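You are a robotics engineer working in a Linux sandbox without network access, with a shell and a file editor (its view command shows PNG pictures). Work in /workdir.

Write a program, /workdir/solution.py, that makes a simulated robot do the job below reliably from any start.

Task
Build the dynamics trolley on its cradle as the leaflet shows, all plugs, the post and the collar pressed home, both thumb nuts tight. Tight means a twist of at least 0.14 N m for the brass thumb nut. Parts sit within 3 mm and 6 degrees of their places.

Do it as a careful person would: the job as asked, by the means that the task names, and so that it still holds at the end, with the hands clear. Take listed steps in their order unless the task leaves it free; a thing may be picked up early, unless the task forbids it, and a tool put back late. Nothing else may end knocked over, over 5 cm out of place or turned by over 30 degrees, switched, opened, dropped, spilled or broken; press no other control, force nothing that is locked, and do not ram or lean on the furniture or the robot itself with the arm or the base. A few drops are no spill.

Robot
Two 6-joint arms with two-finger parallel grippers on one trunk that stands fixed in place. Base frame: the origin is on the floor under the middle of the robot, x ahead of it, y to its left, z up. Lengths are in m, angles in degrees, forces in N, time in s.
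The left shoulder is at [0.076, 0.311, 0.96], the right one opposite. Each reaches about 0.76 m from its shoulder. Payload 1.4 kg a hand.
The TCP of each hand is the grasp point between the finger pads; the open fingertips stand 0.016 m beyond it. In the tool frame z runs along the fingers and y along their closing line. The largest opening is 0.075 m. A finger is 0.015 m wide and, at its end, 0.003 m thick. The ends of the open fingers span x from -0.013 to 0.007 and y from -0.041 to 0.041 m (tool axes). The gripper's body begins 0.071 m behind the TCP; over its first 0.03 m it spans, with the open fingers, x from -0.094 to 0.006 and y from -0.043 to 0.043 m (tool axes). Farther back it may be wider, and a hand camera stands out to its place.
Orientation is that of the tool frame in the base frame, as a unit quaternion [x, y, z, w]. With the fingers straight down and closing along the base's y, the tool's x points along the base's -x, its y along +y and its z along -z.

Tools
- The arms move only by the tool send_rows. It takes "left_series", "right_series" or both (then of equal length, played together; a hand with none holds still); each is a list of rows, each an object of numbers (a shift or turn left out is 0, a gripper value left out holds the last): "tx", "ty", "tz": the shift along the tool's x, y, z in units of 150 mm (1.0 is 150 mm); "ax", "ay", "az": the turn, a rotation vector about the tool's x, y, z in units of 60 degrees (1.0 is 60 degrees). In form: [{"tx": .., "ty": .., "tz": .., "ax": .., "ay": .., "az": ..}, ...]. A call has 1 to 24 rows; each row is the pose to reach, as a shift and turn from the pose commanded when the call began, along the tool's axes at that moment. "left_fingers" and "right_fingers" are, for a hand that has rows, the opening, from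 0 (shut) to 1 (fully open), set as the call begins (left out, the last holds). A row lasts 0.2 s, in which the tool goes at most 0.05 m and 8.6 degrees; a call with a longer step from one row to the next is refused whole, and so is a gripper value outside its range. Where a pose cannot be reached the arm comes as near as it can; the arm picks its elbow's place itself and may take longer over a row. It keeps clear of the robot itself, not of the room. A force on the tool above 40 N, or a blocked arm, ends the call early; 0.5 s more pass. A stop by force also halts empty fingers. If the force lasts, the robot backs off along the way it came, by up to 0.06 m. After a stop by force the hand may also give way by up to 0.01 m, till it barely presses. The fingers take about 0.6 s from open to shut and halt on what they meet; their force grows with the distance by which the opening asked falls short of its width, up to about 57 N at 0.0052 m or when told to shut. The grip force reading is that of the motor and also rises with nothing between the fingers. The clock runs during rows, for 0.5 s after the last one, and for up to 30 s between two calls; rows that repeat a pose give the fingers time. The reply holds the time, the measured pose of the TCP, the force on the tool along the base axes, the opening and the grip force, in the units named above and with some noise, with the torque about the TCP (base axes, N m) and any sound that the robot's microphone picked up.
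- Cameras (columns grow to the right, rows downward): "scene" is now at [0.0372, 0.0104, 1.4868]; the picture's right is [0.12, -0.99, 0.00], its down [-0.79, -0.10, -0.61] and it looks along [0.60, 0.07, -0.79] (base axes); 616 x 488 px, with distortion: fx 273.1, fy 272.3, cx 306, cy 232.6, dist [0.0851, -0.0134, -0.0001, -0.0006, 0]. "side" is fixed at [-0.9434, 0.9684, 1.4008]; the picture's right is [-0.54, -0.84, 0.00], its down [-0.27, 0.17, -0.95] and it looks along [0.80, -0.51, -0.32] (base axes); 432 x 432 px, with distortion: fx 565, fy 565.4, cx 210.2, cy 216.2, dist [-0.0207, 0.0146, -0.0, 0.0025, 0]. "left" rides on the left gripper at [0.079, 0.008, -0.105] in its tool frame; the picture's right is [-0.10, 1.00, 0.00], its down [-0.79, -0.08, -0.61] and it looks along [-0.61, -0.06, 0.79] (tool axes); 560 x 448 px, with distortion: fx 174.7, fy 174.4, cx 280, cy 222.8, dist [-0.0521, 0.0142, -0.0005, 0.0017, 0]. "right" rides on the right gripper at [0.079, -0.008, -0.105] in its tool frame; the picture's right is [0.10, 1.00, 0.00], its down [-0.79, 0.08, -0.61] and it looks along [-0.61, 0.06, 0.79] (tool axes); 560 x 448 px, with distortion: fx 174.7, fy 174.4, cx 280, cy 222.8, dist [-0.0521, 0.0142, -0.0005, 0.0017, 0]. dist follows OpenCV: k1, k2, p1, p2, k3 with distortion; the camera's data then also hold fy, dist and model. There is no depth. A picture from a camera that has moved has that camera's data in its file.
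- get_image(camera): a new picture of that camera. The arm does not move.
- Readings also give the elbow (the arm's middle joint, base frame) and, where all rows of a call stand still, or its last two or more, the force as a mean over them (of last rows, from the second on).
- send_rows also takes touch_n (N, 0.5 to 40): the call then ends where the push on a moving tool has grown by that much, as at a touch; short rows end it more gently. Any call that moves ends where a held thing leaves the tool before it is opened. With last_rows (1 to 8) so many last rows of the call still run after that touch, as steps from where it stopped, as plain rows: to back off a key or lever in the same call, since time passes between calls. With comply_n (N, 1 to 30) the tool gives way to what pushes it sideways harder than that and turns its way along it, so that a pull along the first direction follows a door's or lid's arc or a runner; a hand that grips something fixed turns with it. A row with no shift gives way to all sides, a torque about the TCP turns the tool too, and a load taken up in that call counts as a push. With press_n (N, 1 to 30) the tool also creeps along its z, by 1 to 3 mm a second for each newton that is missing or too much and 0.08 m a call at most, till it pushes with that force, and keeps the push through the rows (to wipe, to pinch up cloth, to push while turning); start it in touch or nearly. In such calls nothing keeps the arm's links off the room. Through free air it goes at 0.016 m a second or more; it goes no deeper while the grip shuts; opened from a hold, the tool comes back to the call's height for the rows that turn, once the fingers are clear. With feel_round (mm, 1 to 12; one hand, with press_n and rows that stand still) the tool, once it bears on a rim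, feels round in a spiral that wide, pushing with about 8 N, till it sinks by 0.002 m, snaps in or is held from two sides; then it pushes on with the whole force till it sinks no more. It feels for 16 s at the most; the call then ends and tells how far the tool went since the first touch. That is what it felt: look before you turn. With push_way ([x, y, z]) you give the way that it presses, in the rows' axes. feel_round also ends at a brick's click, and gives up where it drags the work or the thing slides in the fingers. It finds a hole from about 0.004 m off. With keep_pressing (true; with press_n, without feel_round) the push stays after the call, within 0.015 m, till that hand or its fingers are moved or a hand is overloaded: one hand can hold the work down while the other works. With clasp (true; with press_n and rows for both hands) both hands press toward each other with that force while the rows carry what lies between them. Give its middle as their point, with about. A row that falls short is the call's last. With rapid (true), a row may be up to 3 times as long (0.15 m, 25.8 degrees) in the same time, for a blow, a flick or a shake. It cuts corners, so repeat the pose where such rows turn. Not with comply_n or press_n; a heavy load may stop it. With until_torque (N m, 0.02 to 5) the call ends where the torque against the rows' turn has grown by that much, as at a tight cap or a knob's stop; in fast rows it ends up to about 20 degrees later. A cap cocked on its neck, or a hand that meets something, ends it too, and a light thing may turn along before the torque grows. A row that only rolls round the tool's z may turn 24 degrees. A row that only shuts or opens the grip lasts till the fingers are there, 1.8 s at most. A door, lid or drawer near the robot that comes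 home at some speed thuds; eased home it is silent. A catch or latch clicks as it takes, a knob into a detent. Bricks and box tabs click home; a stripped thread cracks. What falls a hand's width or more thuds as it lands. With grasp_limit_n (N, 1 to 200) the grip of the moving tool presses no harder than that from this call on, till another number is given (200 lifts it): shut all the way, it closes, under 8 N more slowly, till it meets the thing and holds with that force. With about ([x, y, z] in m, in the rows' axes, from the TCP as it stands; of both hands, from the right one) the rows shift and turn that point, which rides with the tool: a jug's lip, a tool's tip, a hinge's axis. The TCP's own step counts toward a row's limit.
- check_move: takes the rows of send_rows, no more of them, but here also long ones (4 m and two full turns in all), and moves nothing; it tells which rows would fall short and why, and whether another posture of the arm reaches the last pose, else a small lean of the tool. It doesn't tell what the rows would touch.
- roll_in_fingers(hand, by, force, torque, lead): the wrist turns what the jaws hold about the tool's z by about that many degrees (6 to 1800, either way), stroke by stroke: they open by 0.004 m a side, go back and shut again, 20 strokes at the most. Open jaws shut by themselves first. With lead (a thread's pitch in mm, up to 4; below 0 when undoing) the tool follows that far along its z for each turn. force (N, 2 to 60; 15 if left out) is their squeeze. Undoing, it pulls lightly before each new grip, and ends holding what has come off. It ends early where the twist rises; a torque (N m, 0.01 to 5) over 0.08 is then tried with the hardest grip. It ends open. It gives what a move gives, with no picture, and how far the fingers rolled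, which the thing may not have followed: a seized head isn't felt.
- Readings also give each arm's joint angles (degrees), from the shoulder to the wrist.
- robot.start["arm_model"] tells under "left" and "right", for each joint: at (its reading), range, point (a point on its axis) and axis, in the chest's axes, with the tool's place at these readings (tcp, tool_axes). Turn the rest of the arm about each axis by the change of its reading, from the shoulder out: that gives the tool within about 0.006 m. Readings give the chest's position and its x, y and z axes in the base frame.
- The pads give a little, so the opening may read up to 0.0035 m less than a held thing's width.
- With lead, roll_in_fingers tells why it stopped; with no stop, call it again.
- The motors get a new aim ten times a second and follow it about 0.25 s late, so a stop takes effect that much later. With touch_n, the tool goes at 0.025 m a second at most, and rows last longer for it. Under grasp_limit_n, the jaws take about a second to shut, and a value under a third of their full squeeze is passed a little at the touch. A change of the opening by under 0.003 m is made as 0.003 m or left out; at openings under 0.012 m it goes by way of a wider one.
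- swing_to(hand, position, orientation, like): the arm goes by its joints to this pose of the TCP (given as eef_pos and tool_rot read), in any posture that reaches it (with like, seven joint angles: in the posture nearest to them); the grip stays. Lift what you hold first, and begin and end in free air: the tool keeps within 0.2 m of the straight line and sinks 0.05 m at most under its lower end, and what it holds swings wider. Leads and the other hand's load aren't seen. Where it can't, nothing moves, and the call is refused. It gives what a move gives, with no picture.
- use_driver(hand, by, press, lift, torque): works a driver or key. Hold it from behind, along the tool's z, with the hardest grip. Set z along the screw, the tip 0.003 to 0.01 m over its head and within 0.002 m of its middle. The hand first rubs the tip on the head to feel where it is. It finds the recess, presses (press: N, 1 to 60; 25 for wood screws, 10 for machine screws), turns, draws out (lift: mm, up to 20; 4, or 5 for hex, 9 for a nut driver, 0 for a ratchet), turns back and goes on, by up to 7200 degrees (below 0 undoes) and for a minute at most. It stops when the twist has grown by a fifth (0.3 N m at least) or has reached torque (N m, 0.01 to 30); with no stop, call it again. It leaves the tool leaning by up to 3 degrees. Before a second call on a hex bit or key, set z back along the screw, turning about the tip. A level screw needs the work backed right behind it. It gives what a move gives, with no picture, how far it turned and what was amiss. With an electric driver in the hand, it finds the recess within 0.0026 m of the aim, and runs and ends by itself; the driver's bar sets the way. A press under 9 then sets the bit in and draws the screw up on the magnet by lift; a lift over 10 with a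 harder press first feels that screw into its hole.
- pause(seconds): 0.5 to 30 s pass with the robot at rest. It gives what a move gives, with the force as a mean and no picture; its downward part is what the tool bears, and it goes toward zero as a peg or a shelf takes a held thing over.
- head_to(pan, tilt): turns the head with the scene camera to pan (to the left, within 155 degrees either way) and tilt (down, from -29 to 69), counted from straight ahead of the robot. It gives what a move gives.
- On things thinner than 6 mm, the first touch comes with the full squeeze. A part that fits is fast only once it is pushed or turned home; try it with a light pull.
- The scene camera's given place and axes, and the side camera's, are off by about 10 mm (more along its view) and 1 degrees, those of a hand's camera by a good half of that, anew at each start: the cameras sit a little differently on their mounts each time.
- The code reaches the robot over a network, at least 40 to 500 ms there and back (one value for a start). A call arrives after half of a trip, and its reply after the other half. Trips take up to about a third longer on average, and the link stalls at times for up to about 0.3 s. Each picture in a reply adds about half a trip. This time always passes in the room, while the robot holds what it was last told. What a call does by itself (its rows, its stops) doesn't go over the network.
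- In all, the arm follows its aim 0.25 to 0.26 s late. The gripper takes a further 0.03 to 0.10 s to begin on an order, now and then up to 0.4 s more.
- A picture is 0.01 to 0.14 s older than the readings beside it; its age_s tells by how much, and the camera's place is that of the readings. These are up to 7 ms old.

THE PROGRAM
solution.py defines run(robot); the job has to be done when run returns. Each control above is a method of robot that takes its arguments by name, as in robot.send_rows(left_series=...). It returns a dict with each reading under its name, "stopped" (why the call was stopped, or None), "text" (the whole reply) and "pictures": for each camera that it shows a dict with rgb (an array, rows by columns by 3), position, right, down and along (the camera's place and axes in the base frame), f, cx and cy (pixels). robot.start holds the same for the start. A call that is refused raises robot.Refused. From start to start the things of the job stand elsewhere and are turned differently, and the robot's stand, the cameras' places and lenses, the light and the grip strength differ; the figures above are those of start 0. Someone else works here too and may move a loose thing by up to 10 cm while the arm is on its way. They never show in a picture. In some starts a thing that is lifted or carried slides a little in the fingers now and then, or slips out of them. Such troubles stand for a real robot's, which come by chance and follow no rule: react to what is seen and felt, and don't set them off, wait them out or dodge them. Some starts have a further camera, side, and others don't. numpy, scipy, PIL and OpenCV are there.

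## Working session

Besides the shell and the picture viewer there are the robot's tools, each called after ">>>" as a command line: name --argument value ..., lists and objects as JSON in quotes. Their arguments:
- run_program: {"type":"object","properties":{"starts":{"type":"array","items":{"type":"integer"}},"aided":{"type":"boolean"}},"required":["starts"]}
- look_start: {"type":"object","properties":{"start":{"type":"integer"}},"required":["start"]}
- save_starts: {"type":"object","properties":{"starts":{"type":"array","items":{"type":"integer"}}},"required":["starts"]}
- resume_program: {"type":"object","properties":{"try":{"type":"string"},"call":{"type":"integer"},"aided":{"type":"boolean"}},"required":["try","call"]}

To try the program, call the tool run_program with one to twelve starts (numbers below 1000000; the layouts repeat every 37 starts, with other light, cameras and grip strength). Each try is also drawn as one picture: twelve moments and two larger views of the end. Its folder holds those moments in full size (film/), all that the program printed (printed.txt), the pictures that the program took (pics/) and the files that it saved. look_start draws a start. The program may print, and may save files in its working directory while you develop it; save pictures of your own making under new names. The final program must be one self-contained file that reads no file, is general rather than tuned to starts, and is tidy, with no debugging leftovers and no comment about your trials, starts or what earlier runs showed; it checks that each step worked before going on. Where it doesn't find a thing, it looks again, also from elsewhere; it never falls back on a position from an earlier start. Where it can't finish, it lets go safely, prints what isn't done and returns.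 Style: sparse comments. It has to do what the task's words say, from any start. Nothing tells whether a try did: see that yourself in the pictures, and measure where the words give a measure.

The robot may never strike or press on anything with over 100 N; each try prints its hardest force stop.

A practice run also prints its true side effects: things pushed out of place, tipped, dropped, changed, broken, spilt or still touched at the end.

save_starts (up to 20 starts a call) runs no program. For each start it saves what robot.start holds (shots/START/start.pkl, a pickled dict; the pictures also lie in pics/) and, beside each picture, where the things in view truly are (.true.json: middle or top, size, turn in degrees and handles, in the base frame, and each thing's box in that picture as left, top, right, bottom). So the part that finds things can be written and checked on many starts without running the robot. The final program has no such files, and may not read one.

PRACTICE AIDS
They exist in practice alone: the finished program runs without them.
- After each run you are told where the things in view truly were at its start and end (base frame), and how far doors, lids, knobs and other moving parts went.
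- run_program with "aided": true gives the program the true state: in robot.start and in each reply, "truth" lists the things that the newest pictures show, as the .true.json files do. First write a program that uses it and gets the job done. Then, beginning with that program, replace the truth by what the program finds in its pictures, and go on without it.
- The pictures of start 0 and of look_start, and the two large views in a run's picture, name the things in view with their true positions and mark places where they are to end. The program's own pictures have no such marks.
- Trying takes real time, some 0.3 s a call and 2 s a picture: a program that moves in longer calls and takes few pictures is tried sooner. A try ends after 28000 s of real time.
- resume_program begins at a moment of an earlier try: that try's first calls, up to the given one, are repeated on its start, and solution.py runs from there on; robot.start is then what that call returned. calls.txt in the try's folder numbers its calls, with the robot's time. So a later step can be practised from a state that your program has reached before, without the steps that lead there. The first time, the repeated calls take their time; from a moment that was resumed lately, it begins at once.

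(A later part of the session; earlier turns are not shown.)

```bash
cd /workdir && cat src/h_find.py
```

```text
class Finder(Cell):
    """Finds the cradle, the boards and the parts."""

    HEAD_POSES = ((0, 52), (20, 48), (-20, 48), (0, 62))

    def __init__(self, robot):
        super().__init__(robot)
        self.kinds, self.parts, self.boards = make_kinds(), [], []
        self.cradle = self.add('cradle', cradle_shape(), self.table, np.eye(4))
        self.chassis = self.add('chassis', chassis_shape(), self.cradle, np.eye(4), (0.6, 0.6, 0.2), (0.1, 0.1, 0.5))
        for extras, places in BOARDS:
            board = self.add('board', Shape(BOARD, *extras), self.table, np.eye(4))
            board.place = None
            self.boards.append(board)
            for name, place in places:
                kind = self.kinds[name]
                part = self.add(name, kind.shape, board, place, (0.6, 0.6, 0.3), (0.4, 0.4, 0.5))
                part.kind, part.seated, part.snapped, part.turned = kind, False, False, 0
                self.parts.append(part)
        self.knob = self.add('stand', self.kinds['stand'].shape, self.boards[1], at(0, -25, 22))
        self.knob.kind = self.kinds['stand']

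    def add(self, name, shape, parent, local, shift=0, degrees=0):
        body = Body(self.belief, name, shape, parent, local, np.zeros(6))
        body.loosen(spread(shift, degrees))
        body.found = True
        self.things.append(body)
        return body

    def family(self, body):
        return [body] + [member for child in self.things if child.parent is body for member in self.family(child)]

    def park(self):
        for hand in self.hands:
            if np.abs(hand.q - hand.home).max() > 0.1:
                self.travel(hand, hand.home)

    def overview(self, pan, tilt):
        self.call(self.robot.head_to, pan=pan, tilt=tilt)
        picture = self.take_picture(None)
        self.head.put(None, picture.stated, np.zeros(6))
        self.head.loosen(spread((8, 8, 15), 1.0), picture.stated)
        return picture

    def top_view(self, picture, camera, height):
        """Points in a level plane over the table, and their tones as under a neutral light."""
        grid = np.stack(np.meshgrid(np.arange(170, 900, 3.0), np.arange(-800, 800, 3.0), TABLE + height, indexing='ij'), -1)[:, :, 0]
        local = apply(inv(camera.pose), grid)
        uv = picture.project(local)
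        tones, seen = lookup(picture.tones(0.7), uv), picture.inside(uv) & (local[..., 2] > 0)
        middle = seen & (np.abs(grid[..., 0] - 520) < 220) & (np.abs(grid[..., 1]) < 650)
        tones = tones - np.median(tones[middle], 0) + tone(1.07 * np.array(GREY))
        return grid, np.where(seen[..., None], tones, 9)

    @staticmethod
    def spots(grid, likeness, size, count):
        """The middles of the best patches of about that size."""
        score = cv2.GaussianBlur(likeness.astype(np.float32), (0, 0), size / 10)
        for _ in range(count):
            k = np.unravel_index(score.argmax(), score.shape)
            if score[k] > 0.08:
                yield grid[k]
            score[norm(grid - grid[k]) < size] = 0

    def guess(self, picture, camera, body, poses, reach, blur):
        """Tries the body at each pose with level shifts within reach; returns the best scores and shifted poses."""
        bodies, scores, shifted = self.bodies(), np.zeros(len(poses)), list(poses)
        wanted = [bodies.index(b) for b in self.family(body)]
        for n, pose in enumerate(poses):
            body.local = inv(body.parent.pose) @ pose
            outline = Outline(picture, camera.pose, [(b.shape, b.pose) for b in bodies], wanted, 2.0)
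            if len(outline.uv) >= 10:
                pick = self.belief.random.permutation(len(outline.uv))[:160]
                slope = outline.slope[pick, :, :2]
                line = np.linspace(-reach, reach, min(int(reach * np.median(norm(slope)) / blur) * 2 + 3, 31))
                shifts = np.array(list(itertools.product(line, line)))
                uv = outline.uv[pick] + np.einsum('nij,kj->kni', slope, shifts)
                score = (outline.match(uv, blur, 1.2 * blur + 0.5, pick) - 0.15).sum(1) / np.sqrt(len(pick))
                scores[n], shifted[n] = score.max(), at(*shifts[score.argmax()]) @ pose
        body.local = inv(body.parent.pose) @ shifted[scores.argmax()]
        return scores, shifted

    def viewpoints(self, hand, point, distance, aside=-0.3):
        """Tool poses from which the hand's camera sees the point clear of the fingers, the sight lines, and their lengths."""
        heading = np.degrees(np.arctan2(*(point - hand.chain.points[0])[1::-1]))
        yaws = np.array([at(*point) @ turn(EZ, heading + a) for a in range(-100, 101, 20)])
        pitches = np.array([turn(EY, 180 - a) for a in range(-15, 106, 15)])
        rolls = np.array([turn(EZ, a) for a in range(-120, 121, 30)])
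        backs = np.array([at(*-hand.mount[:3, 3] - k * distance * unit(np.array([aside, 0, 1]))) for k in (1, 1.2, 1.45, 1.75, 2.1)])
        tools = (yaws[:, None, None, None] @ pitches[:, None, None] @ rolls[:, None] @ backs).reshape(-1, 4, 4)
        tools = tools[hand.room(tools) > 8]
        if len(tools):
            tools = tools[self.gaps(tools, hand_points(hand.name, hand.opening, False), 25) >= 25]
        sights = point - (tools @ hand.mount)[:, :3, 3]
        return tools, unit(sights), norm(sights)

    def view(self, hand, point, distance, choice=0):
        """Takes the camera to a viewpoint; each choice looks from another side."""
        tools, sights, lengths = self.viewpoints(hand, point, distance)
        costs = 50 * (lengths / distance + sights[:, 2]) + 0.15 * np.degrees(np.abs(hand.joints(tools) - hand.home)[:, 3:]).sum(1)
        for _ in range(choice if len(tools) else 0):
            costs += 100 * (sights @ sights[costs.argmin()] > 0.83)
        for T in tools[np.argsort(costs)]:
            if self.clearance(hand, [hand.joints(T)], 20)[0] >= 20:
                self.travel(hand, T)
                return True
        return False

    def nearest_hands(self, point):
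        return sorted(self.hands, key=lambda hand: norm(hand.chain.points[0] - point))

    def on_table(self):
        return [b for root in [self.cradle] + self.boards + self.parts if root.parent is self.table and root.found for b in self.family(root)]

    def surroundings(self, part):
        root = part
        while root.parent in self.things:
            root = root.parent
        if root is part and part.parent not in self.hands:
            return [b for b in self.on_table() if b is not part and norm(b.pose[:3, 3] - part.pose[:3, 3]) < 300]
        return [b for b in self.family(root) if b is not part]

    def showing(self, part, eyes):
        """How well a part's edges match the last pictures of some hands."""
        bodies, total, count = self.bodies(), 0, 0
        for eye in eyes:
            outline = Outline(eye.picture, eye.camera.pose, [(b.shape, b.pose) for b in bodies], [bodies.index(part)])
            if len(outline.uv):
                share = min(len(outline.uv), 60)
                total, count = total + share * outline.match().mean(), count + share
        return total / (count + 5)

    def locate(self, part, eyes, guesses, frame=None, trust=1):
        """Fits a part to those pictures from one guess after another, till it shows well.

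        A guess is a place and its doubt; trust is put in the first one."""
        before, best = self.belief.save(), (-np.inf, None, None)
        for n, (local, doubt) in enumerate(guesses):
            for order in itertools.permutations(eyes) if n else [eyes]:
                self.belief.restore(before)
                part.local = local
                part.loosen(doubt, frame)
                for eye in order:
                    self.belief.fit(eye.picture, eye.camera, self.bodies(), [part])
                score, jump = self.showing(part, eyes), norm((part.local - local)[:3] @ np.r_[part.shape.centre, 1])
                merit = score - 0.01 * jump - 0.03 * max(jump - 9, 0)
                merit -= 0.16 * trust / len(eyes) + 0.15 * (n > 2) if n else 0.01 * jump
                if merit > best[0]:
                    best = merit, score, self.belief.save()
            if best[0] > (0.63 if n < 2 else 0.2) and (n or trust):
                break
        self.belief.restore(best[2])
        return best[1]

    def find_fixtures(self):
        fixtures = [(self.cradle, BLUE, 45, 150)] + [(board, WOOD, 22, 260) for board in self.boards]
        for pan, tilt in self.HEAD_POSES:
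            picture = self.overview(pan, tilt)
            for body, *_ in fixtures:
                body.local = at(z=-2000)
            for body, colour, height, size in fixtures:
                grid, tones = self.top_view(picture, self.head, height)
                spots = self.spots(grid, likeness(tones, colour), size, 3)
                poses = [at(x, y, TABLE) @ turn(EZ, yaw) for x, y, _ in spots for yaw in range(-138, -40, 6)]
                self.guess(picture, self.head, body, poses, 36, 1.6)
                body.put(self.table, body.local, spread((25, 25, 0.2), (0.05, 0.05, 4)))
            scores = self.belief.see(picture, self.head, self.bodies(), self.on_table())
            if all(scores.get(body, 0) > 0.45 for body, *_ in fixtures):
                self.table.shape, self.room.shape = room_shapes(*self.cradle.pose[:2, 3])
                return scores
        raise Trouble('the cradle and the boards were not found')

    def look_over(self, hand, fixture):
        for choice in range(3):
            self.view(hand, fixture.middle, 270, choice)
            scores = self.look(hand, *self.family(fixture))
            if scores.get(fixture, 0) > 0.45:
                return scores
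        raise Trouble(f'the {hand.name} camera does not show the {fixture.name}')

    def survey(self):
        for hand in self.hands:
            self.swing(hand, hand.q)
        for hand in self.hands:
            self.travel(hand, hand.home)
        seen = self.find_fixtures()
        for hand, board in zip(self.hands, sorted(self.boards, key=lambda b: -b.pose[1, 3])):
            for fixture in (board, self.cradle):
                seen.update((body, max(score, seen.get(body, 0))) for body, score in self.look_over(hand, fixture).items())
            self.travel(hand, hand.home)
        for part in self.parts:
            if seen.get(part, 0) < 0.25:
                self.lose(part)
        for board in self.boards:
            board.place = inv(self.cradle.pose) @ board.pose

    def lose(self, part, near=None):
        """Takes a part out of the known scene; near is where to look for it first."""
        if part.found:
            part.near = part.pose[:3, 3] if near is None else near
        part.put(self.table, at(z=-2000), np.zeros(6))
        part.found = False

    def strange(self, picture, camera, colour):
        """Where on the table a small patch of a colour shows that nothing known explains."""
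        grid, tones = self.top_view(picture, camera, 18)
        eye = camera.pose[:3, 3]
        colours = cast(eye, unit(grid - eye).reshape(-1, 3), [(b.shape, b.pose) for b in self.bodies()])[2].reshape(grid.shape)
        known = tone(cv2.GaussianBlur(np.abs(colours).astype(np.float32), (0, 0), 1))
        way = tone(np.array(colour)) - known
        share = np.clip(((tones - known) * way).sum(-1) / ((way ** 2).sum(-1) + 0.03), 0, 1.3)
        like = np.minimum(share, 1) * np.exp(-0.5 * (norm(tones - known - share[..., None] * way) / 0.2) ** 2)
        over_table = self.table.shape.distance(apply(inv(self.table.pose), grid), 30) < 19
        like = (like * (colours[..., 0] >= 0) * over_table).astype(np.float32)
        return grid, np.maximum(like - cv2.medianBlur((like * 255).astype(np.uint8), 25) / 255, 0)

    def floors(self, spot):
        """The places on the table, or on what stands there, over which the head would see a small thing at that spot."""
        sight = self.head.pose[:3, 3] - spot
        line = spot + np.arange(0, 96, 4.0)[:, None] * sight / sight[2]
        columns = line[:, None] - np.arange(0, 22.0)[:, None] * EZ
        solid = self.gaps(np.eye(4), columns[:, :, None], 1) < 0.5
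        found = [np.r_[spot[:2], self.table.pose[2, 3]]] if not solid[0, :15].any() else []
        for column, hits in zip(columns, solid):
            floor = column[hits.argmax()]
            if hits.argmax() > 4 and all(abs(floor[2] - other[2]) > 5 for other in found):
                found.append(floor)
        return np.array(found[:5] or [np.r_[spot[:2], TABLE + height] for height in (0, 22)])

    def inspect(self, part, spot):
        """Looks at a spot from two sides to see if and how the part lies there."""
        hand, floors, kind = self.nearest_hands(spot)[0], self.floors(spot), part.kind
        poses = [at(*floor) @ turn(EZ, yaw) @ rest for floor in floors for rest in resting_poses(kind)
                 for yaw in range(0, 10 if kind.round and abs(rest[2, 2]) > 0.9 else 360, 10)]
        total, views = 0, []
        for choice in range(2):
            self.lose(part)
            if not self.view(hand, apply(poses[0], kind.shape.centre) if choice else floors.mean(0) + 10 * EZ, 170, choice):
                return False
            self.look(hand, *self.on_table())
            views.append((hand.picture, hand.camera.pose))
            scores, poses = self.guess(hand.picture, hand.camera, part, poses, 5 if choice else 22, 1.0 if choice else 1.6)
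            order = np.argsort(-(total + scores))[:50]
            total, poses = (total + scores)[order], [poses[k] for k in order]
        part.put(self.table, inv(self.table.pose) @ poses[0], spread((2, 2, 0.8), (1.5, 1.5, 5)))
        part.found = self.belief.see(hand.picture, hand.camera, self.bodies(), [part]).get(part, 0) > max(kind.shows + 0.2, 0.3)
        if part.found:
            self.mind_pins(part, views)
        else:
            self.lose(part)
        return part.found

    def mind_pins(self, part, views):
        """A loose plug's block looks the same several ways round. Its shiny pins and eye, which show as faint streaks, tell which."""
        if part.name not in ('keeper', 'tow eye', 'buffer') or part.pose[2, 2] > 0.97:
            return
        shape, turns = part.shape, [np.eye(4), turn(EX, 180)]
        wires = [(middle + z * EZ, EZ) for middle in shape.centres[-4::2] for z in range(-4, 2)]
        if part.name == 'tow eye':
            wires += [(shape.centres[1] + 6 * R[:3, 0], R[:3, 1]) for R in (turn(EZ, a) for a in range(80, 281, 20))]
            turns = [T @ turn(EY, a) for T in turns for a in range(0, 360, 90)]
        places, ways = np.array(wires).swapaxes(0, 1)

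        def evidence(local):
            pose, total = part.parent.pose @ local, 0
            if apply(pose, shape.corners)[:, 2].min() < apply(part.pose, shape.corners)[:, 2].min() - 2:
                return -np.inf
            points, scene = apply(pose, places), [(shape, pose)] + [(b.shape, b.pose) for b in self.things if b is not part]
            for picture, camera in views:
                sights = unit(points - camera[:3, 3])
                body, solid, _ = cast(camera[:3, 3], sights, scene)
                lines = points[:, None] + unit(np.cross(sights, ways @ pose[:3, :3].T))[:, None] * np.arange(-5, 6)[:, None]
                tones = lookup(picture.tones(0.5), picture.project(apply(inv(camera), lines)))[..., 0]
                streaks = np.abs(tones - np.linspace(tones[:, 0], tones[:, -1], 11, axis=1))[:, 2:-2].max(1)
                clear = (body == 0) & (solid > 0) & (np.abs(tones[:, 0] - tones[:, -1]) < 0.3)
                total += (np.minimum(streaks, 0.35) - 0.11) @ clear
            return total

        best = max((part.local @ at(*shape.centres[0]) @ T @ at(*-shape.centres[0]) for T in turns), key=evidence)
        if angle(best, part.local) > 45:
            part.put(part.parent, best, spread((1, 1, 0.6), (1.5, 1.5, 2)))

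    def search(self, part):
        self.lose(part)
        tried = []
        for pan, tilt in self.HEAD_POSES:
            self.park()
            picture = self.overview(pan, tilt)
            self.belief.see(picture, self.head, self.bodies(), self.on_table())
            grid, like = self.strange(picture, self.head, part.kind.colour)
            like *= 0.5 + 0.5 * np.exp(-(norm((grid - part.near)[..., :2]) / 200) ** 4)
            for spot in self.spots(grid, like, 30, 3):
                if all(norm(spot - other) > 15 for other in tried):
                    tried.append(spot)
                    if self.inspect(part, spot):
                        return self.nearest_hands(spot)[0]
        raise Trouble(f'the {part.name} was not found')

    def refind(self, part):
        """Looks from two sides whether a part is about where it should be, and searches for it if not; returns the hand that looked."""
        if part.found:
            part.loosen(spread((3, 3, 2), 5))
            point = part.middle
            hand, scores, views = self.nearest_hands(point)[0], [], []
            for choice in range(2):
                if self.view(hand, point, 170, choice):
                    scores.append(self.look(hand, *self.surroundings(part), part).get(part, 0))
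                    views.append((hand.picture, hand.camera.pose))
            if scores and max(scores) > part.kind.shows + 0.2 and np.mean(scores) > part.kind.shows + 0.08:
                self.mind_pins(part, views)
                return hand
        return self.search(part)


def resting_poses(kind):
    """The ways in which a part can lie on a level surface, with its middle over the origin."""
    hard = [s for s in kind.shape.solids if s.hard]
    middle = np.average([s.corners.mean(0) for s in hard], 0, [s.hull.volume for s in hard])
    planes = Solid(np.vstack([s.corners for s in hard]), None).planes
    heights = -(planes[:, :3] @ middle + planes[:, 3])
    poses, downs = [], []
    for k in np.argsort(heights):
        down = planes[k, :3]
        stable = (planes[:, :3] @ (middle + heights[k] * down) + planes[:, 3]).max() < 0.01
        if stable and all((kind.same[:, :3, :3] @ other @ down).max() < 0.97 for other in downs):
            downs.append(down)
            T = np.eye(4)
            side = unit(np.cross(down, (0.36, 0.48, 0.8)))
            T[:3, :3] = side, np.cross(side, down), -down
            poses.append(at(z=heights[k]) @ T @ at(*-middle))
    return poses
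```

```bash
cd /workdir && cat src/b_models.py; cat dev/lib.py; cat dev/go.py dev/build.py
```

```text
GREY, WOOD, PLATE, BROWN = (140, 140, 129), (164, 129, 86), (60, 60, 60), (112, 76, 46)
BLUE, WHITE, RED, GREEN = (33, 58, 106), (212, 208, 202), (168, 45, 36), (50, 107, 62)
YELLOW, BRASS, BLACK, IRON = (185, 146, 40), (145, 113, 45), (40, 39, 41), (66, 65, 70)
STEEL, ALLOY, FINGER, WALL = (160, 157, 155), (150, 148, 152), (66, 63, 62), (220, 215, 210)
BOTH = (-1, 1)
TABLE = 740.0


def pins(*places):
    return [rod(2, p, span, 2, (215, 213, 215), tip) for p in places for span, tip in (((-7, 0), 2), ((-7, -10), 0.7))]


def room_shapes(x, y):
    """The table top and what stands around it, for a cradle at x, y."""
    top = box((x - 243, x + 555), (y - 733, y + 800), (-30, 0), GREY, drawn=False)
    others = [box((-400, 163), 420, (600, 885), (70, 68, 70), drawn=False),
              box((-500, 2500), 2500, (-10, 0), (80, 80, 82), drawn=False),
              box((x + 560, x + 570), 2500, (0, 2500), WALL, drawn=False),
              box((-500, 1300), (y - 745, y - 733), (0, 2500), WALL, drawn=False),
              box((-500, 1300), (2000, 2010), (0, 2500), WALL, drawn=False),
              Solid([(x + d, y + s * 270, TABLE + z) for d, z in ((165, 0), (330, 0), (230, 260), (330, 260)) for s in BOTH],
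                    (215, 208, 195), drawn=False),
              box((x + 25, x + 285), (y + 495, y + 780), (TABLE, TABLE + 50), None)]
    return Shape(top), Shape(*others)


def cradle_shape():
    solids = [box(147.7, 58.5, (0, 15.5), PLATE), box(130, 24.6, (15.5, 35.1), BROWN)]
    for s in BOTH:
        solids.append(box((s * 130.5, s * 138.7), 24.6, (15.5, 39.2), BROWN))
        solids += [box((s * 37.5, s * 52.6), (t * 29.5, t * 36.5), (15.5, 39.2), BROWN) for t in BOTH]
    return Shape(*solids)


def chassis_shape():
    solids = [box(130, 29, (35.1, 38.8), BLUE)]
    for s, end, shade in ((-1, WHITE, (85, 82, 76)), (1, RED, (75, 12, 12))):
        solids += [box((s * 110, s * 130), 29, (38.8, 50.7), end), box(84.6, (s * 24.1, s * 29), (38.8, 50.7), BLUE),
                   rod(2, (s * 52, 0), (38.8, 65), 8, BLUE), rod(2, (s * 52, 0), (65, 82.7), 3, STEEL),
                   box((s * 31, s * 33.3), 17.8, (38.8, 47), BLUE, drawn=False)]
        for t in BOTH:
            x, wall = s * 88 + t * 12.5, (t * 24.1, t * 29)
            solids += [box((x - 7.2, x + 7.2), 8.6, (38.8, 49.2), BLUE), hole(x, 0, 49.2, 2.7, (8, 13, 26)),
                       hole(s * 120, t * 9, 50.7, 2.7, shade), box((s * 91.4, s * 110), wall, (38.8, 50.7), BLUE),
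                       box((s * 84.6, s * 91.4), wall, (38.8, 43.7), (185, 182, 176)),
                       box((s * 13, s * 31), (t * 15.6, t * 17.8), (38.8, 47), BLUE, drawn=False)]
    return Shape(*solids)


@functools.lru_cache(64)
def hand_shape(hand, opening):
    """The gripper in its tool frame, with its camera and wrist."""
    levels = [(16, 5.8, -4.7, -0.25, 2.4), (6, 6.2, -15.6, -0.05, 3.9), (-4, 5, -23.7, 0.2, 6.5),
              (-16, 6.5, -35.4, 1.1, 8.6), (-30, 6, -47, 1.7, 15), (-50, 6.5, -80, 2, 28)]
    side = 7.8 if hand == 'left' else -7.8
    solids = [box((-94, 7), 44, (-102, -57), None), rod(2, (-44, 0), (-205, -102), 33, None),
              box((-12, 74), (side - 5, side + 5), (-120, -109), None),
              box((73, 100), (side - 13, side + 13), (-129, -106), None)]
    for s in BOTH:
        rings = [[(x, s * (opening / 2 + y), z) for x, y in ((front, face), (front, out), (back, face), (back, 0.4 * face + 0.6 * out))]
                 for z, front, back, face, out in levels]
        solids += [Solid(rings[k] + rings[k + 1], FINGER, drawn=k < 4) for k in range(5)]
        solids.append(box((-92, 7), (s * (opening / 2 + 2), s * (opening / 2 + 29)), (-70, -50), None))
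    return Shape(*solids)


@functools.lru_cache(None)
def hand_skin(hand, fine):
    """Points on the shut gripper, and the side to which each goes as it opens."""
    shape = hand_shape(hand, 20)
    frame, fingers = Shape(*shape.solids[:4]), Shape(*shape.solids[4:])
    if fine:
        tips, rest = fingers.skin(2.5), fingers.skin(6)
        points = [frame.skin(11), tips[tips[:, 2] > -6], rest[rest[:, 2] <= -6]]
    else:
        corners = np.unique(fingers.corners, axis=0)
        points = [Shape(shape.solids[0], shape.solids[3]).corners, corners[np.isin(corners[:, 2], (16, 6, -16, -50))]]
    side = np.r_[np.zeros(len(points[0])), np.sign(np.vstack(points[1:])[:, 1])][:, None] * EY
    return np.vstack(points) - 10 * side, side


def hand_points(hand, opening, fine=True):
    points, side = hand_skin(hand, fine)
    return points + side * np.asarray(opening)[..., None, None] / 2


class Kind:
    """A sort of part. holds: (pose, half sizes, axes along which the fingers may close).

    turns: how many turns about z leave it unchanged. weight is in N. shows: the least score that it has in a picture.
    corner: the slopes along x and y with which it is lowered. poke: the opening of fingers that press on its top.
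    falls: the height over its seat from which it slides home by itself. play: how far off its seat it still goes in.
    """

    def __init__(self, solids, holds, turns, pressed=False, play=0.6, weight=0.15, flips=False, shows=0.25,
                 corner=(0, 0), poke=0, falls=2, thin=False):
        self.shape = Shape(*solids)
        self.holds, self.pressed, self.play, self.weight, self.falls = holds, pressed, play, weight, falls
        self.round, self.flips, self.shows, self.thin = turns > 2, flips, shows, thin
        self.same = np.array([turn(EZ, 360 * k / turns) @ turn(EX, 180 * f) for f in range(1 + flips) for k in range(turns)])
        self.colour, self.corner, self.poke = solids[0].colour, np.r_[corner, 0], poke

    def rocked(self, x, y):
        """The turn that takes the corner on those sides down."""
        return step(np.r_[0, 0, 0, np.cross(EZ, self.corner * (x, y, 0))])

    def grips(self):
        return make_grips(self)


def disc(radius, height, bore, colour, shade, **kw):
    solids = [rod(2, (0, 0), (0, height), radius, colour), hole(0, 0, height, bore, shade)]
    return Kind(solids, [(at(z=height / 2), (0, radius, height / 2), 'y')], 24, **kw)


def make_kinds():
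    plug = pins((0, -9), (0, 9))
    block = [(at(0, y, 8.8), (8.7, 7.7, 8.8), 'x') for y in (-8, 8)] + [(at(z=8.8), (8.7, 15.7, 8.8), 'xy')]
    wheels = [rod(2, (0, 0), (-36.5, 36.5), 2.4, (135, 130, 128))]
    for s in BOTH:
        wheels += [rod(2, (0, 0), (s * 36.5, s * 43.8), 23, BLACK), rod(2, (0, 0), (s * 36.4, s * 43.9), 19.8, (190, 183, 172)),
                   rod(2, (0, 0), (s * 31, s * 36.5), 5, (180, 173, 162), drawn=False)]
    deck = [box(105, 27, (0, 6.2), ALLOY), rod(2, (0, 0), (6.2, 13.8), 12.8, BLACK), hole(0, 0, 13.8, 4, (12, 12, 12)),
            box((-100, -80), 20, (6.2, 11), GREEN)]
    for s in BOTH:
        deck += [hole(s * 52, 0, 6.2, 3.3, (60, 55, 52)), hole(-90, s * 9, 11, 2.5, (18, 50, 25))]
    boss = [(turn(EZ, yaw) @ at(z=10), (12.8, 0, 3.8), 'x') for yaw in range(-60, 61, 15)]
    ring = rod(2, (-14, 0), (7.9, 10.1), 8, None)
    return {
        'wheel set': Kind(wheels, [(at(z=16.5), (0, 2.4, 8), 'y'), (at(z=40.1), (0, 23, 3.6), 'y'),
                                   (at(15, 0, 40.1), (7, 10, 3.7), 'z')], 24, weight=0.4, flips=True),
        'ballast': Kind([box(30, 15, (0, 20), IRON)], [(at(z=10), (30, 15, 10), 'xy')], 2, weight=2.6, corner=(0.05, 0.1)),
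        'keeper': Kind([box(19.8, 8.6, (0, 14), YELLOW)] + pins((-12.5, 0), (12.5, 0)),
                       [(at(z=7), (19.8, 8.6, 7), 'xyz'), (at(11, 0, 7), (8.8, 8.6, 7), 'y')], 2, True, 0.75),
        'tow eye': Kind([box(8.7, 15.7, (0, 17.6), WHITE, shade=0.3), ring] + plug, block, 1, True, 0.75),
        'buffer': Kind([box(8.7, 15.7, (0, 17.6), RED), rod(0, (0, 9), (8.7, 18), 3.8, STEEL),
                        rod(0, (0, 9), (18, 27.3), 7.8, BLACK)] + plug, block, 1, True, 0.75),
        'deck': Kind(deck, [(at(z=3.1), (15, 27, 3.1), 'y'), *boss], 1, weight=1.5),
        'nut': Kind([rod(2, (0, 0), (4, 14), 10.8, BRASS), rod(2, (0, 0), (0, 4), 7, BRASS), hole(0, 0, 14, 3.2, (45, 30, 10))],
                    [(at(z=9), (0, 10.5, 5), 'y')], 24),
        'post': Kind([rod(2, (0, 0), span, radius, (128, 124, 122), shiny=True) for span, radius in (((0, 46), 5.6), ((-13, 0), 3.8))],
                     [(at(z=30), (0, 5.6, 15), 'y')], 24, True, shows=-1),
        'brass mass': disc(24, 7, 6.5, BRASS, (110, 85, 55), weight=1, falls=10),
        'red mass': disc(24, 11, 6.5, RED, (80, 25, 20), weight=1, falls=10),
        'clip': Kind([box(9.6, 13.8, (0, 15.4), GREEN), box(14.8, 7, (12, 31.8), GREEN)] + plug,
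                     [(at(z=23), (14.8, 7, 8.8), 'xy'), (at(z=7.5), (9.6, 13.8, 7.5), 'xy')], 2, True, 0.75),
        'collar': disc(12, 14, 6.4, (52, 51, 54), (20, 18, 17), pressed=True, poke=15),
        'card': Kind([box(45, 1, (0, 25.8), BLACK)] + [box((s * 20.2, s * 45), 1, (25.8, 55), BLACK) for s in BOTH],
                     [(at(32.6, 0, 42), (12.4, 1, 13), 'y'), (at(z=19), (18, 1, 6.8), 'y')], 2, falls=8, thin=True),
        'stand': Kind([rod(2, (0, 0), span, radius, WOOD, drawn=False) for span, radius in (((0, 10), 12), ((10, 16), 4.7))],
                      [(at(z=5), (0, 12, 5), 'y')], 24, shows=-1),
    }


ON_ITS_WHEELS = turn(EX, 90)
BOARD = box(125, 140, (0, 22), WOOD)
BOARDS = [
    ([box((s * 60, s * 85), (76, 124), (22, 32), WOOD, drawn=False) for s in BOTH]
     + [hole(83 + s * 12.5, y, 22, 3.3, (55, 38, 20)) for s in BOTH for y in (-105, -45)],
     [('deck', at(0, 100, 32)), ('ballast', at(-60, 35, 22)), ('wheel set', at(-76, -75, 45) @ ON_ITS_WHEELS),
      ('wheel set', at(2, -75, 45) @ ON_ITS_WHEELS), ('keeper', at(83, -45, 22)), ('keeper', at(83, -105, 22))]),
    ([box(30, (110 + s * 1.5, 110 + s * 9), (22, 34), (160, 120, 78)) for s in BOTH],
     [('card', at(0, 110, 22)), ('clip', at(-85, 45, 22)), ('tow eye', at(-5, 45, 22)), ('buffer', at(65, 45, 22)),
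      ('brass mass', at(-80, -25, 32)), ('brass mass', at(0, -25, 32)), ('red mass', at(80, -25, 32)),
      ('nut', at(-85, -100, 22)), ('nut', at(-20, -100, 22)), ('collar', at(35, -100, 22)), ('post', at(85, -100, 22))]),
]
# The leaflet's steps: the part, what carries it, its place there, and its way from the first touch to that place.
STEPS = [
    ('wheel set', 'chassis', at(88, 0, 46.2) @ ON_ITS_WHEELS, 8), ('wheel set', 'chassis', at(-88, 0, 46.2) @ ON_ITS_WHEELS, 8),
    ('ballast', 'chassis', at(0, 0, 38.8), 8),
    ('keeper', 'chassis', at(88, 0, 49.2), 10), ('keeper', 'chassis', at(-88, 0, 49.2), 10),
    ('tow eye', 'chassis', at(-120, 0, 50.7), 10), ('buffer', 'chassis', at(120, 0, 50.7), 10),
    ('deck', 'chassis', at(0, 0, 65), 17.7),
    ('nut', 'chassis', at(-52, 0, 77), 5.8), ('nut', 'chassis', at(52, 0, 77), 5.8),
    ('post', 'deck', at(0, 0, 13.8), 13),
    ('brass mass', 'deck', at(0, 0, 13.8), 46), ('brass mass', 'deck', at(0, 0, 20.8), 39), ('red mass', 'deck', at(0, 0, 27.8), 32),
    ('clip', 'deck', at(-90, 0, 11), 10), ('collar', 'deck', at(0, 0, 38.8), 21),
    ('card', 'clip', at(0, 0, 15.4), 16.4),
]
import sys,os,pickle,time,glob,traceback,json
sys.path.insert(0,'/workdir/dev')
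for _f in sorted(glob.glob(os.environ.get('SRC','/workdir/src')+'/*.py')): exec(compile(open(_f).read(),_f,'exec'))
np.set_printoptions(precision=2,suppress=True,linewidth=170)
from show import grid,lab
from truth import things
def overlay(pic,cam,bodies,wanted,scale=3,box=None,flip=True):
    im=cv2.resize(np.clip(pic.rgb[...,::-1],0,255).astype(np.uint8),None,fx=scale,fy=scale,interpolation=cv2.INTER_CUBIC)
    o=Outline(pic,cam,[(b.shape,b.pose) for b in bodies],[bodies.index(b) for b in wanted],3)
    if len(o.uv):
        for (u,v),m in zip((o.uv+.5)*scale-.5,o.match()): cv2.circle(im,(int(u*16),int(v*16)),13,(0,255,0) if m>.3 else (255,0,255),-1,cv2.LINE_AA,4)
    if box: im=im[box[1]*scale:box[3]*scale,box[0]*scale:box[2]*scale]
    return cv2.rotate(im,cv2.ROTATE_180) if flip else im
class Rec:
    """Records all calls."""
    def __init__(s,robot,n=0): pickle.dump(robot.start,open("start.pkl","wb")); s.robot=robot; s.start=robot.start; s.Refused=robot.Refused; s.log=[]; s.n=n; s.t=0; s.truth=s.last_truth=None
    def __getattr__(s,name):
        if name.startswith('__'): raise AttributeError(name)
        def f(**k):
            r=getattr(s.robot,name)(**k); s.n+=1; s.t=r.get('time_s',s.t)
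            with open('calls.pkl','ab') as fh: pickle.dump((s.n,name,k,{a:b for a,b in r.items() if a!='pictures'}),fh)
            if r.get('pictures'):
                os.makedirs('raw',exist_ok=True); pickle.dump(r,open(f'raw/{s.n:04d}.pkl','wb'))
            if 'truth' in r: s.last_truth=r['truth']
            if 'truth' in r and name=='get_image': s.truth=r['truth']
            return r
        return f
    def save(s): pickle.dump(s.start,open('start.pkl','wb'))
def calls(d):
    out={}
    with open(d+'/calls.pkl','rb') as f, contextlib.suppress(EOFError):
        while 1: n,*r=pickle.load(f); out[n]=r
    return out
class Replay:
    Refused=RuntimeError
    def __init__(s,run): s.start,s.log=pickle.load(open(glob.glob(f'/workdir/runs/{run}/log.pkl')[0],'rb')); s.i=0; s.n=0; s.t=0; s.truth=s.last_truth=None
    def __getattr__(s,name):
        if name.startswith('__'): raise AttributeError(name)
        def f(**k):
            n,nm,kk,r=s.log[s.i]; assert nm==name,(n,nm,name); s.i+=1; s.n=n; s.t=r.get('time_s',s.t)
            if 'truth' in r: s.last_truth=r['truth']
            if 'truth' in r and name=='get_image': s.truth=r['truth']
            return r
        return f
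def dump(c,name):
    r=c.robot; c.robot=None
    try:
        class P(pickle.Pickler):
            def persistent_id(s,o):
                for k,v in c.kinds.items():
                    if o is v: return ('kind',k)
                    if o is v.shape: return ('shape',k)
                if o is c.kinds: return ('kinds',0)
        for h in c.hands: h.picture._tones={}
        P(open(name,'wb')).dump(c)
    finally: c.robot=r
def load(name,robot=None):
    kinds=make_kinds()
    class U(pickle.Unpickler):
        def persistent_load(s,p): return kinds if p[0]=='kinds' else kinds[p[1]] if p[0]=='kind' else kinds[p[1]].shape
    c=U(open(name,'rb')).load(); c.robot=robot; return c
def fmt(v,n=1): return '['+' '.join(f'{x:.{n}f}' for x in np.ravel(v))+']'
def six(d): return fmt(d[:3])+fmt(np.degrees(d[3:]))
NAMES={'wheel set':'wheel set','ballast block':'ballast','trolley deck':'deck','brass mass':'brass mass','red mass':'red mass','timing card':'card','axle keeper':'keeper','brass thumb nut':'nut','mass post':'post','grip collar':'collar','card clip':'clip','red buffer':'buffer','tow hitch':'tow eye'}
def talkative(base):
    class Dev(base):
        def say(s,*a): print(f'#{s.robot.n} {s.robot.t:.0f}s',*a,flush=True)
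        def call(s,control,**k):
            r=super().call(control,**k)
            extra=[l for l in r['text'].split('\n') if l.strip() and not l.startswith(('time_s','left_','right_','chest','head')) and 'joints allow' not in l]
            if extra: s.say('   TEXT',' | '.join(extra)[:400],fmt(max((h.force for h in s.hands),key=norm)))
            return r
        def look(s,hand,*wanted):
            sc=super().look(hand,*wanted); s.compare()
            if wanted:
                p=s.current if s.current in wanted else None; first=wanted[0]
                if p or not (s.current and s.holder(s.current)): s.say(f'  look {hand.name[0]}',first.name,f'{sc.get(first,9):.2f}',*([p.name,f'{sc.get(p,9):.2f}'] if p else []))
                s.picture(hand,p or s.current or first,wanted)
            return sc
        def true(s,part,ref=None):
            ts=[t for t in s.robot.last_truth or [] if NAMES.get(t['name'])==part.name]
            if not ts: return 'T?'
            t=min(ts,key=lambda t:norm(np.array(t['centre'])*1000-part.middle))
            return 'T'+fmt(np.array(t['centre'])*1000-(part.middle if ref is None else ref))+f"/{t['tilt']}"
        def state(s,part):
            o=s.offset(part); h=s.holder(part)
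            return fmt(o[0])+f'{o[1]:.0f} '+s.true(part,apply(part.carrier.pose@part.place,part.shape.centre))+(' F'+fmt(h.force,0) if h else '')
        def locate(s,part,eyes,*a):
            before=part.local.copy(); t=time.time(); r=super().locate(part,eyes,*a)
            if getattr(s,'mute',0): s.say('    scan',f'{r:.2f}',s.true(part)); return r
            s.say('  locate',''.join(e.name[0] for e in eyes),f'{r:.2f}','moved',six(unstep(inv(before)@part.local)),s.true(part),f'{time.time()-t:.0f}s' if time.time()-t>4 else '')
            for e in eyes: s.picture(e,part,list(dict.fromkeys(s.family(s.cradle)+[part])),e.pn)
            return r
        def take_picture(s,hand):
            r=super().take_picture(hand)
            if hand: hand.pn=s.robot.n
            return r
        def sink(s,part,h):
            if h<part.travel: s.say('  ready',s.state(part))
            super().sink(part,h); s.say('  sunk',s.state(part))
        def has_entered(s,part):
            r=super().has_entered(part); s.say('ENTER',part.name,r,s.state(part),'lean',round(np.degrees(np.arccos(np.clip(-s.holder(part).pose[2,2],-1,1))))); return r
        def sweep(s,part,*a):
            n=s.robot.n; super().sweep(part,*a)
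            if s.robot.n>n: s.say('  swept',s.robot.n-n,s.state(part))
        def zigzag(s,part,*a):
            n=s.robot.n; super().zigzag(part,*a); s.say('  zigzag',s.robot.n-n,s.state(part))
        def gauge(s,part):
            r=super().gauge(part); s.say('  gauge',f'{r:.1f}',s.state(part)); return r
        def lower_home(s,part):
            r=super().lower_home(part); s.say('HOME',part.name,r,s.state(part)); return r
        def push(s,hand,force,point):
            super().push(hand,force,point)
            if norm(force)>8: s.say('  press',fmt(force,0),s.state(s.current),fmt(hand.force,0))
        def press_home(s,part):
            r=super().press_home(part); s.say('HOME',part.name,part.snapped,s.state(part)); return r
        def review(s,part,eyes):
            r=super().review(part,eyes); s.say('REVIEW',part.name,f'{r:.2f}',s.state(part)); return r
        def poke(s,part,*a):
            s.say('POKE',part.name); return super().poke(part,*a)
        def follow(s,hand,path,*a,**k):
            try: super().follow(hand,path,*a,**k)
            except Trouble: s.say('FOLLOW',fmt(np.degrees(path[-1])),fmt(np.degrees(hand.q-path[-1]))); raise
        def persist(s,what,action):
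            def act(attempt):
                try: return action(attempt)
                except Exception as e:
                    s.say('TROUBLE',type(e).__name__,e,'<'.join(f.name+str(f.lineno) for f in traceback.extract_tb(e.__traceback__)[::-1] if 'lib.py' not in f.filename)); raise
            return super().persist(what,act)
        def compare(s):
            told=s.__dict__.setdefault('_told',{})
            for t in s.robot.truth or []:
                ps=[p for p in s.parts if p.name==NAMES.get(t['name'])]
                if ps and all(p.found for p in ps) and s.robot.n>14:
                    d=min((np.array(t['centre'])*1000-apply(p.pose,p.shape.centre) for p in ps),key=norm)
                    if norm(d)>9 and norm(told.get(t['name'],0)-d)>6: s.say('  TRUTH',t['name'],fmt(d,0),t['centre'],t['yaw'],t['tilt']); told[t['name']]=d
        def settle(s,hand,*a,**k):
            n=s.robot.n; r=super().settle(hand,*a,**k)
            if r>1: s.say(f'  settle {r:.2f} in',s.robot.n-n)
            return r
        def picture(s,hand,p,wanted,n=None):
            n=n or s.robot.n
            os.makedirs('ov',exist_ok=True)
            uv=hand.picture.project(apply(inv(hand.camera.pose),apply(p.pose,p.shape.centre)))
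            u,v=np.clip(uv,(90,70),hand.picture.size-(90,70)).astype(int)
            try: cv2.imwrite(f'ov/{n:04d}.jpg',lab(overlay(hand.picture,hand.camera.pose,s.bodies(),list(wanted),3,(u-90,v-70,u+90,v+70)),f'{n} {hand.name[0]} {p.name}'))
            except Exception as e: print(e)
        def twists(s,*a):
            out=[]
            try:
                for t in super().twists(*a): out.append(t); yield t
            finally: s.say('  twists',fmt(out,2),a[1].turned,f'{a[0].opening:.1f}')
        def strokes(s,*a):
            h,g=super().strokes(*a); s.say('STROKES',h.name,len(g),round(np.degrees(np.arccos(np.clip(-g[0,2,2],-1,1))))); return h,g
        def close_on(s,part,grip,*a):
            try: super().close_on(part,grip,*a)
            finally: s.say('  closed',f'{grip.hand.opening:.1f}/{grip.width:.1f}',six(unstep(inv(part.pose@grip.pose)@grip.hand.pose)))
        def plan(s,part,*a):
            t=time.time(); r=super().plan(part,*a); s.focus=part
            lean=lambda T:round(np.degrees(np.arccos(np.clip(-T[2,2],-1,1))))
            s.say('PLAN',part.name,f'{r[0]:.1f}',[(g.hand.name[0],round(float(g.width)),lean(part.pose@g.pose)) for g in r[1] or []],f'{time.time()-t:.0f}s'); return r
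        def rel(s,a,b):
            ts={NAMES.get(t['name']):t for t in s.robot.last_truth or []}
            if a not in ts or b not in ts: return 'R?'
            return 'R'+fmt((np.array(ts[a]['centre'])-ts[b]['centre'])*1000)+f" tilt {ts[a]['tilt']} yaw {ts[a]['yaw']}/{ts[b]['yaw']}"
        def shift_board(s,way,whim):
            b=s.knob.parent; before=b.pose; s.say('SHIFT',fmt(way,0))
            super().shift_board(way,whim); s.say('SHIFTED',six(unstep(inv(before)@b.pose)),'off',six(unstep(inv(s.cradle.pose@b.place)@b.pose)))
        def examine(s,card):
            before=card.local.copy(); s.mute=True
            try: super().examine(card)
            finally: s.mute=False
            s.say('EXAMINE moved',six(unstep(inv(before)@card.local)),s.true(card),'tilt',round(np.degrees(np.arccos(card.pose[2,2]))),f'{s.showing(card,s.hands):.2f}')
            for e in s.hands: s.picture(e,card,[card]+s.hands,e.pn)
        def centre(s,card,eyes):
            s.say('CENTRE',s.state(card),s.rel('card','clip')); super().centre(card,eyes); s.say('CENTRED',s.state(card),s.rel('card','clip'))
        def confirm(s,part,*a):
            try: super().confirm(part,*a)
            finally:
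                if part.name=='card': s.say('CARD',s.state(part),s.rel('card','clip'))
        def mind_pins(s,part,views):
            before=part.local.copy(); super().mind_pins(part,views); s.say('  pins',part.name,'flipped' if angle(before,part.local)>90 else 'kept')
        def square_up(s,part):
            before=part.pose; super().square_up(part); s.say('  square',six(unstep(inv(before)@part.pose)))
        def inspect(s,part,spot):
            r=super().inspect(part,spot); s.say('inspect',part.name,fmt(spot),r,six(unstep(part.pose))); return r
    Dev.__qualname__=Dev.__name__='Dev'; globals()['Dev']=Dev
    return Dev
def sheet(run,ns,cols=3):
    d=glob.glob(f'/workdir/runs/{run}*')[0]
    fs=[f for f in sorted(glob.glob(d+'/ov/*.jpg')) if int(f[-8:-4]) in ns]
    grid([cv2.imread(f) for f in fs],cols)
import contextlib
TOP=globals().get('Builder') or Turner
def refresh(c):
    c.cradle.shape=cradle_shape(); c.chassis.shape=chassis_shape(); c.table.shape,c.room.shape=room_shapes(*c.cradle.pose[:2,3])
    for b,(extras,_) in zip(c.boards,BOARDS): b.shape=Shape(BOARD,*extras)
@contextlib.contextmanager
def quiet():
    with open('log.txt','w') as f, contextlib.redirect_stdout(f): yield
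    print(''.join(open('log.txt').readlines()[-1:])[:200])
def zoom(run,ns,cols=3,crop=(120,90,420,330),s=1):
    d=glob.glob(f'/workdir/runs/{run}*')[0]; ims=[]
    for n in ns:
        im=cv2.imread(f'{d}/ov/{n:04d}.jpg')[crop[1]:crop[3],crop[0]:crop[2]]; ims.append(lab(cv2.resize(im,None,fx=s,fy=s,interpolation=cv2.INTER_AREA if s<1 else cv2.INTER_CUBIC),n))
    grid(ims,cols)
class Again:
    """Replays a recorded run; raises Halt at call `until`."""
    Refused=type('Refused',(Exception,),{})
    class Halt(BaseException): pass
    def __init__(s,run,n=0,until=10**9):
        s.d=glob.glob(f'/workdir/runs/{run}')[0]; s.log=calls(s.d); s.n=n; s.t=0; s.until=until; s.truth=s.last_truth=None
        s.start=pickle.load(open(s.d+'/start.pkl','rb')) if os.path.exists(s.d+'/start.pkl') else None
    def __getattr__(s,name):
        if name.startswith('__'): raise AttributeError(name)
        def f(**k):
            if s.n>=s.until or s.n+1 not in s.log: raise s.Halt
            s.n+=1; nm,kk,r=s.log[s.n]; assert nm==name,(s.n,nm,name)
            if name=='get_image': r=pickle.load(open(f'{s.d}/raw/{s.n:04d}.pkl','rb'))
            s.t=r.get('time_s',s.t)
            if 'truth' in r: s.last_truth=r['truth']
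            if 'truth' in r and name=='get_image': s.truth=r['truth']
            return r
        return f
"""python3 dev/go.py FIRST LAST [RUN CALL]: writes a dev solution.py"""
import sys,glob
a,b=sys.argv[1:3]
if len(sys.argv)>3:
    d=glob.glob(f'/workdir/runs/{sys.argv[3]}*')[0]
    init=f"r=Rec(robot,{sys.argv[4]}); c=load('{d}/s{sys.argv[4]}.pkl',r); refresh(c)"; first='pass'
else: init='r=Rec(robot); c=Dev(r)'; first="c.persist('survey',lambda a:c.survey()); c.say('surveyed'); dump(c,f's{r.n}.pkl')"
open('/workdir/solution.py','w').write(f'''import sys; sys.path.insert(0,'/workdir/dev')
from lib import *
Dev=talkative(TOP)
def run(robot):
    {init}
    with quiet():
        try:
            {first}
            for k in range({a},{b}):
                c.mount(*STEPS[k]); c.say('DONE',k,STEPS[k][0]); dump(c,f's{{r.n}}.pkl')
            c.persist('board',c.put_back); c.park(); c.say('END')
        except Exception: traceback.print_exc(file=sys.stdout); dump(c,f'x{{r.n}}.pkl')
    r.save()
''')
"""python3 dev/build.py: joins src/*.py into solution.py"""
import glob
parts=[open(f).read().strip('\n') for f in sorted(glob.glob('/workdir/src/*.py'))]
open('/workdir/solution.py','w').write('\n\n\n'.join(parts)+'\n')
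```

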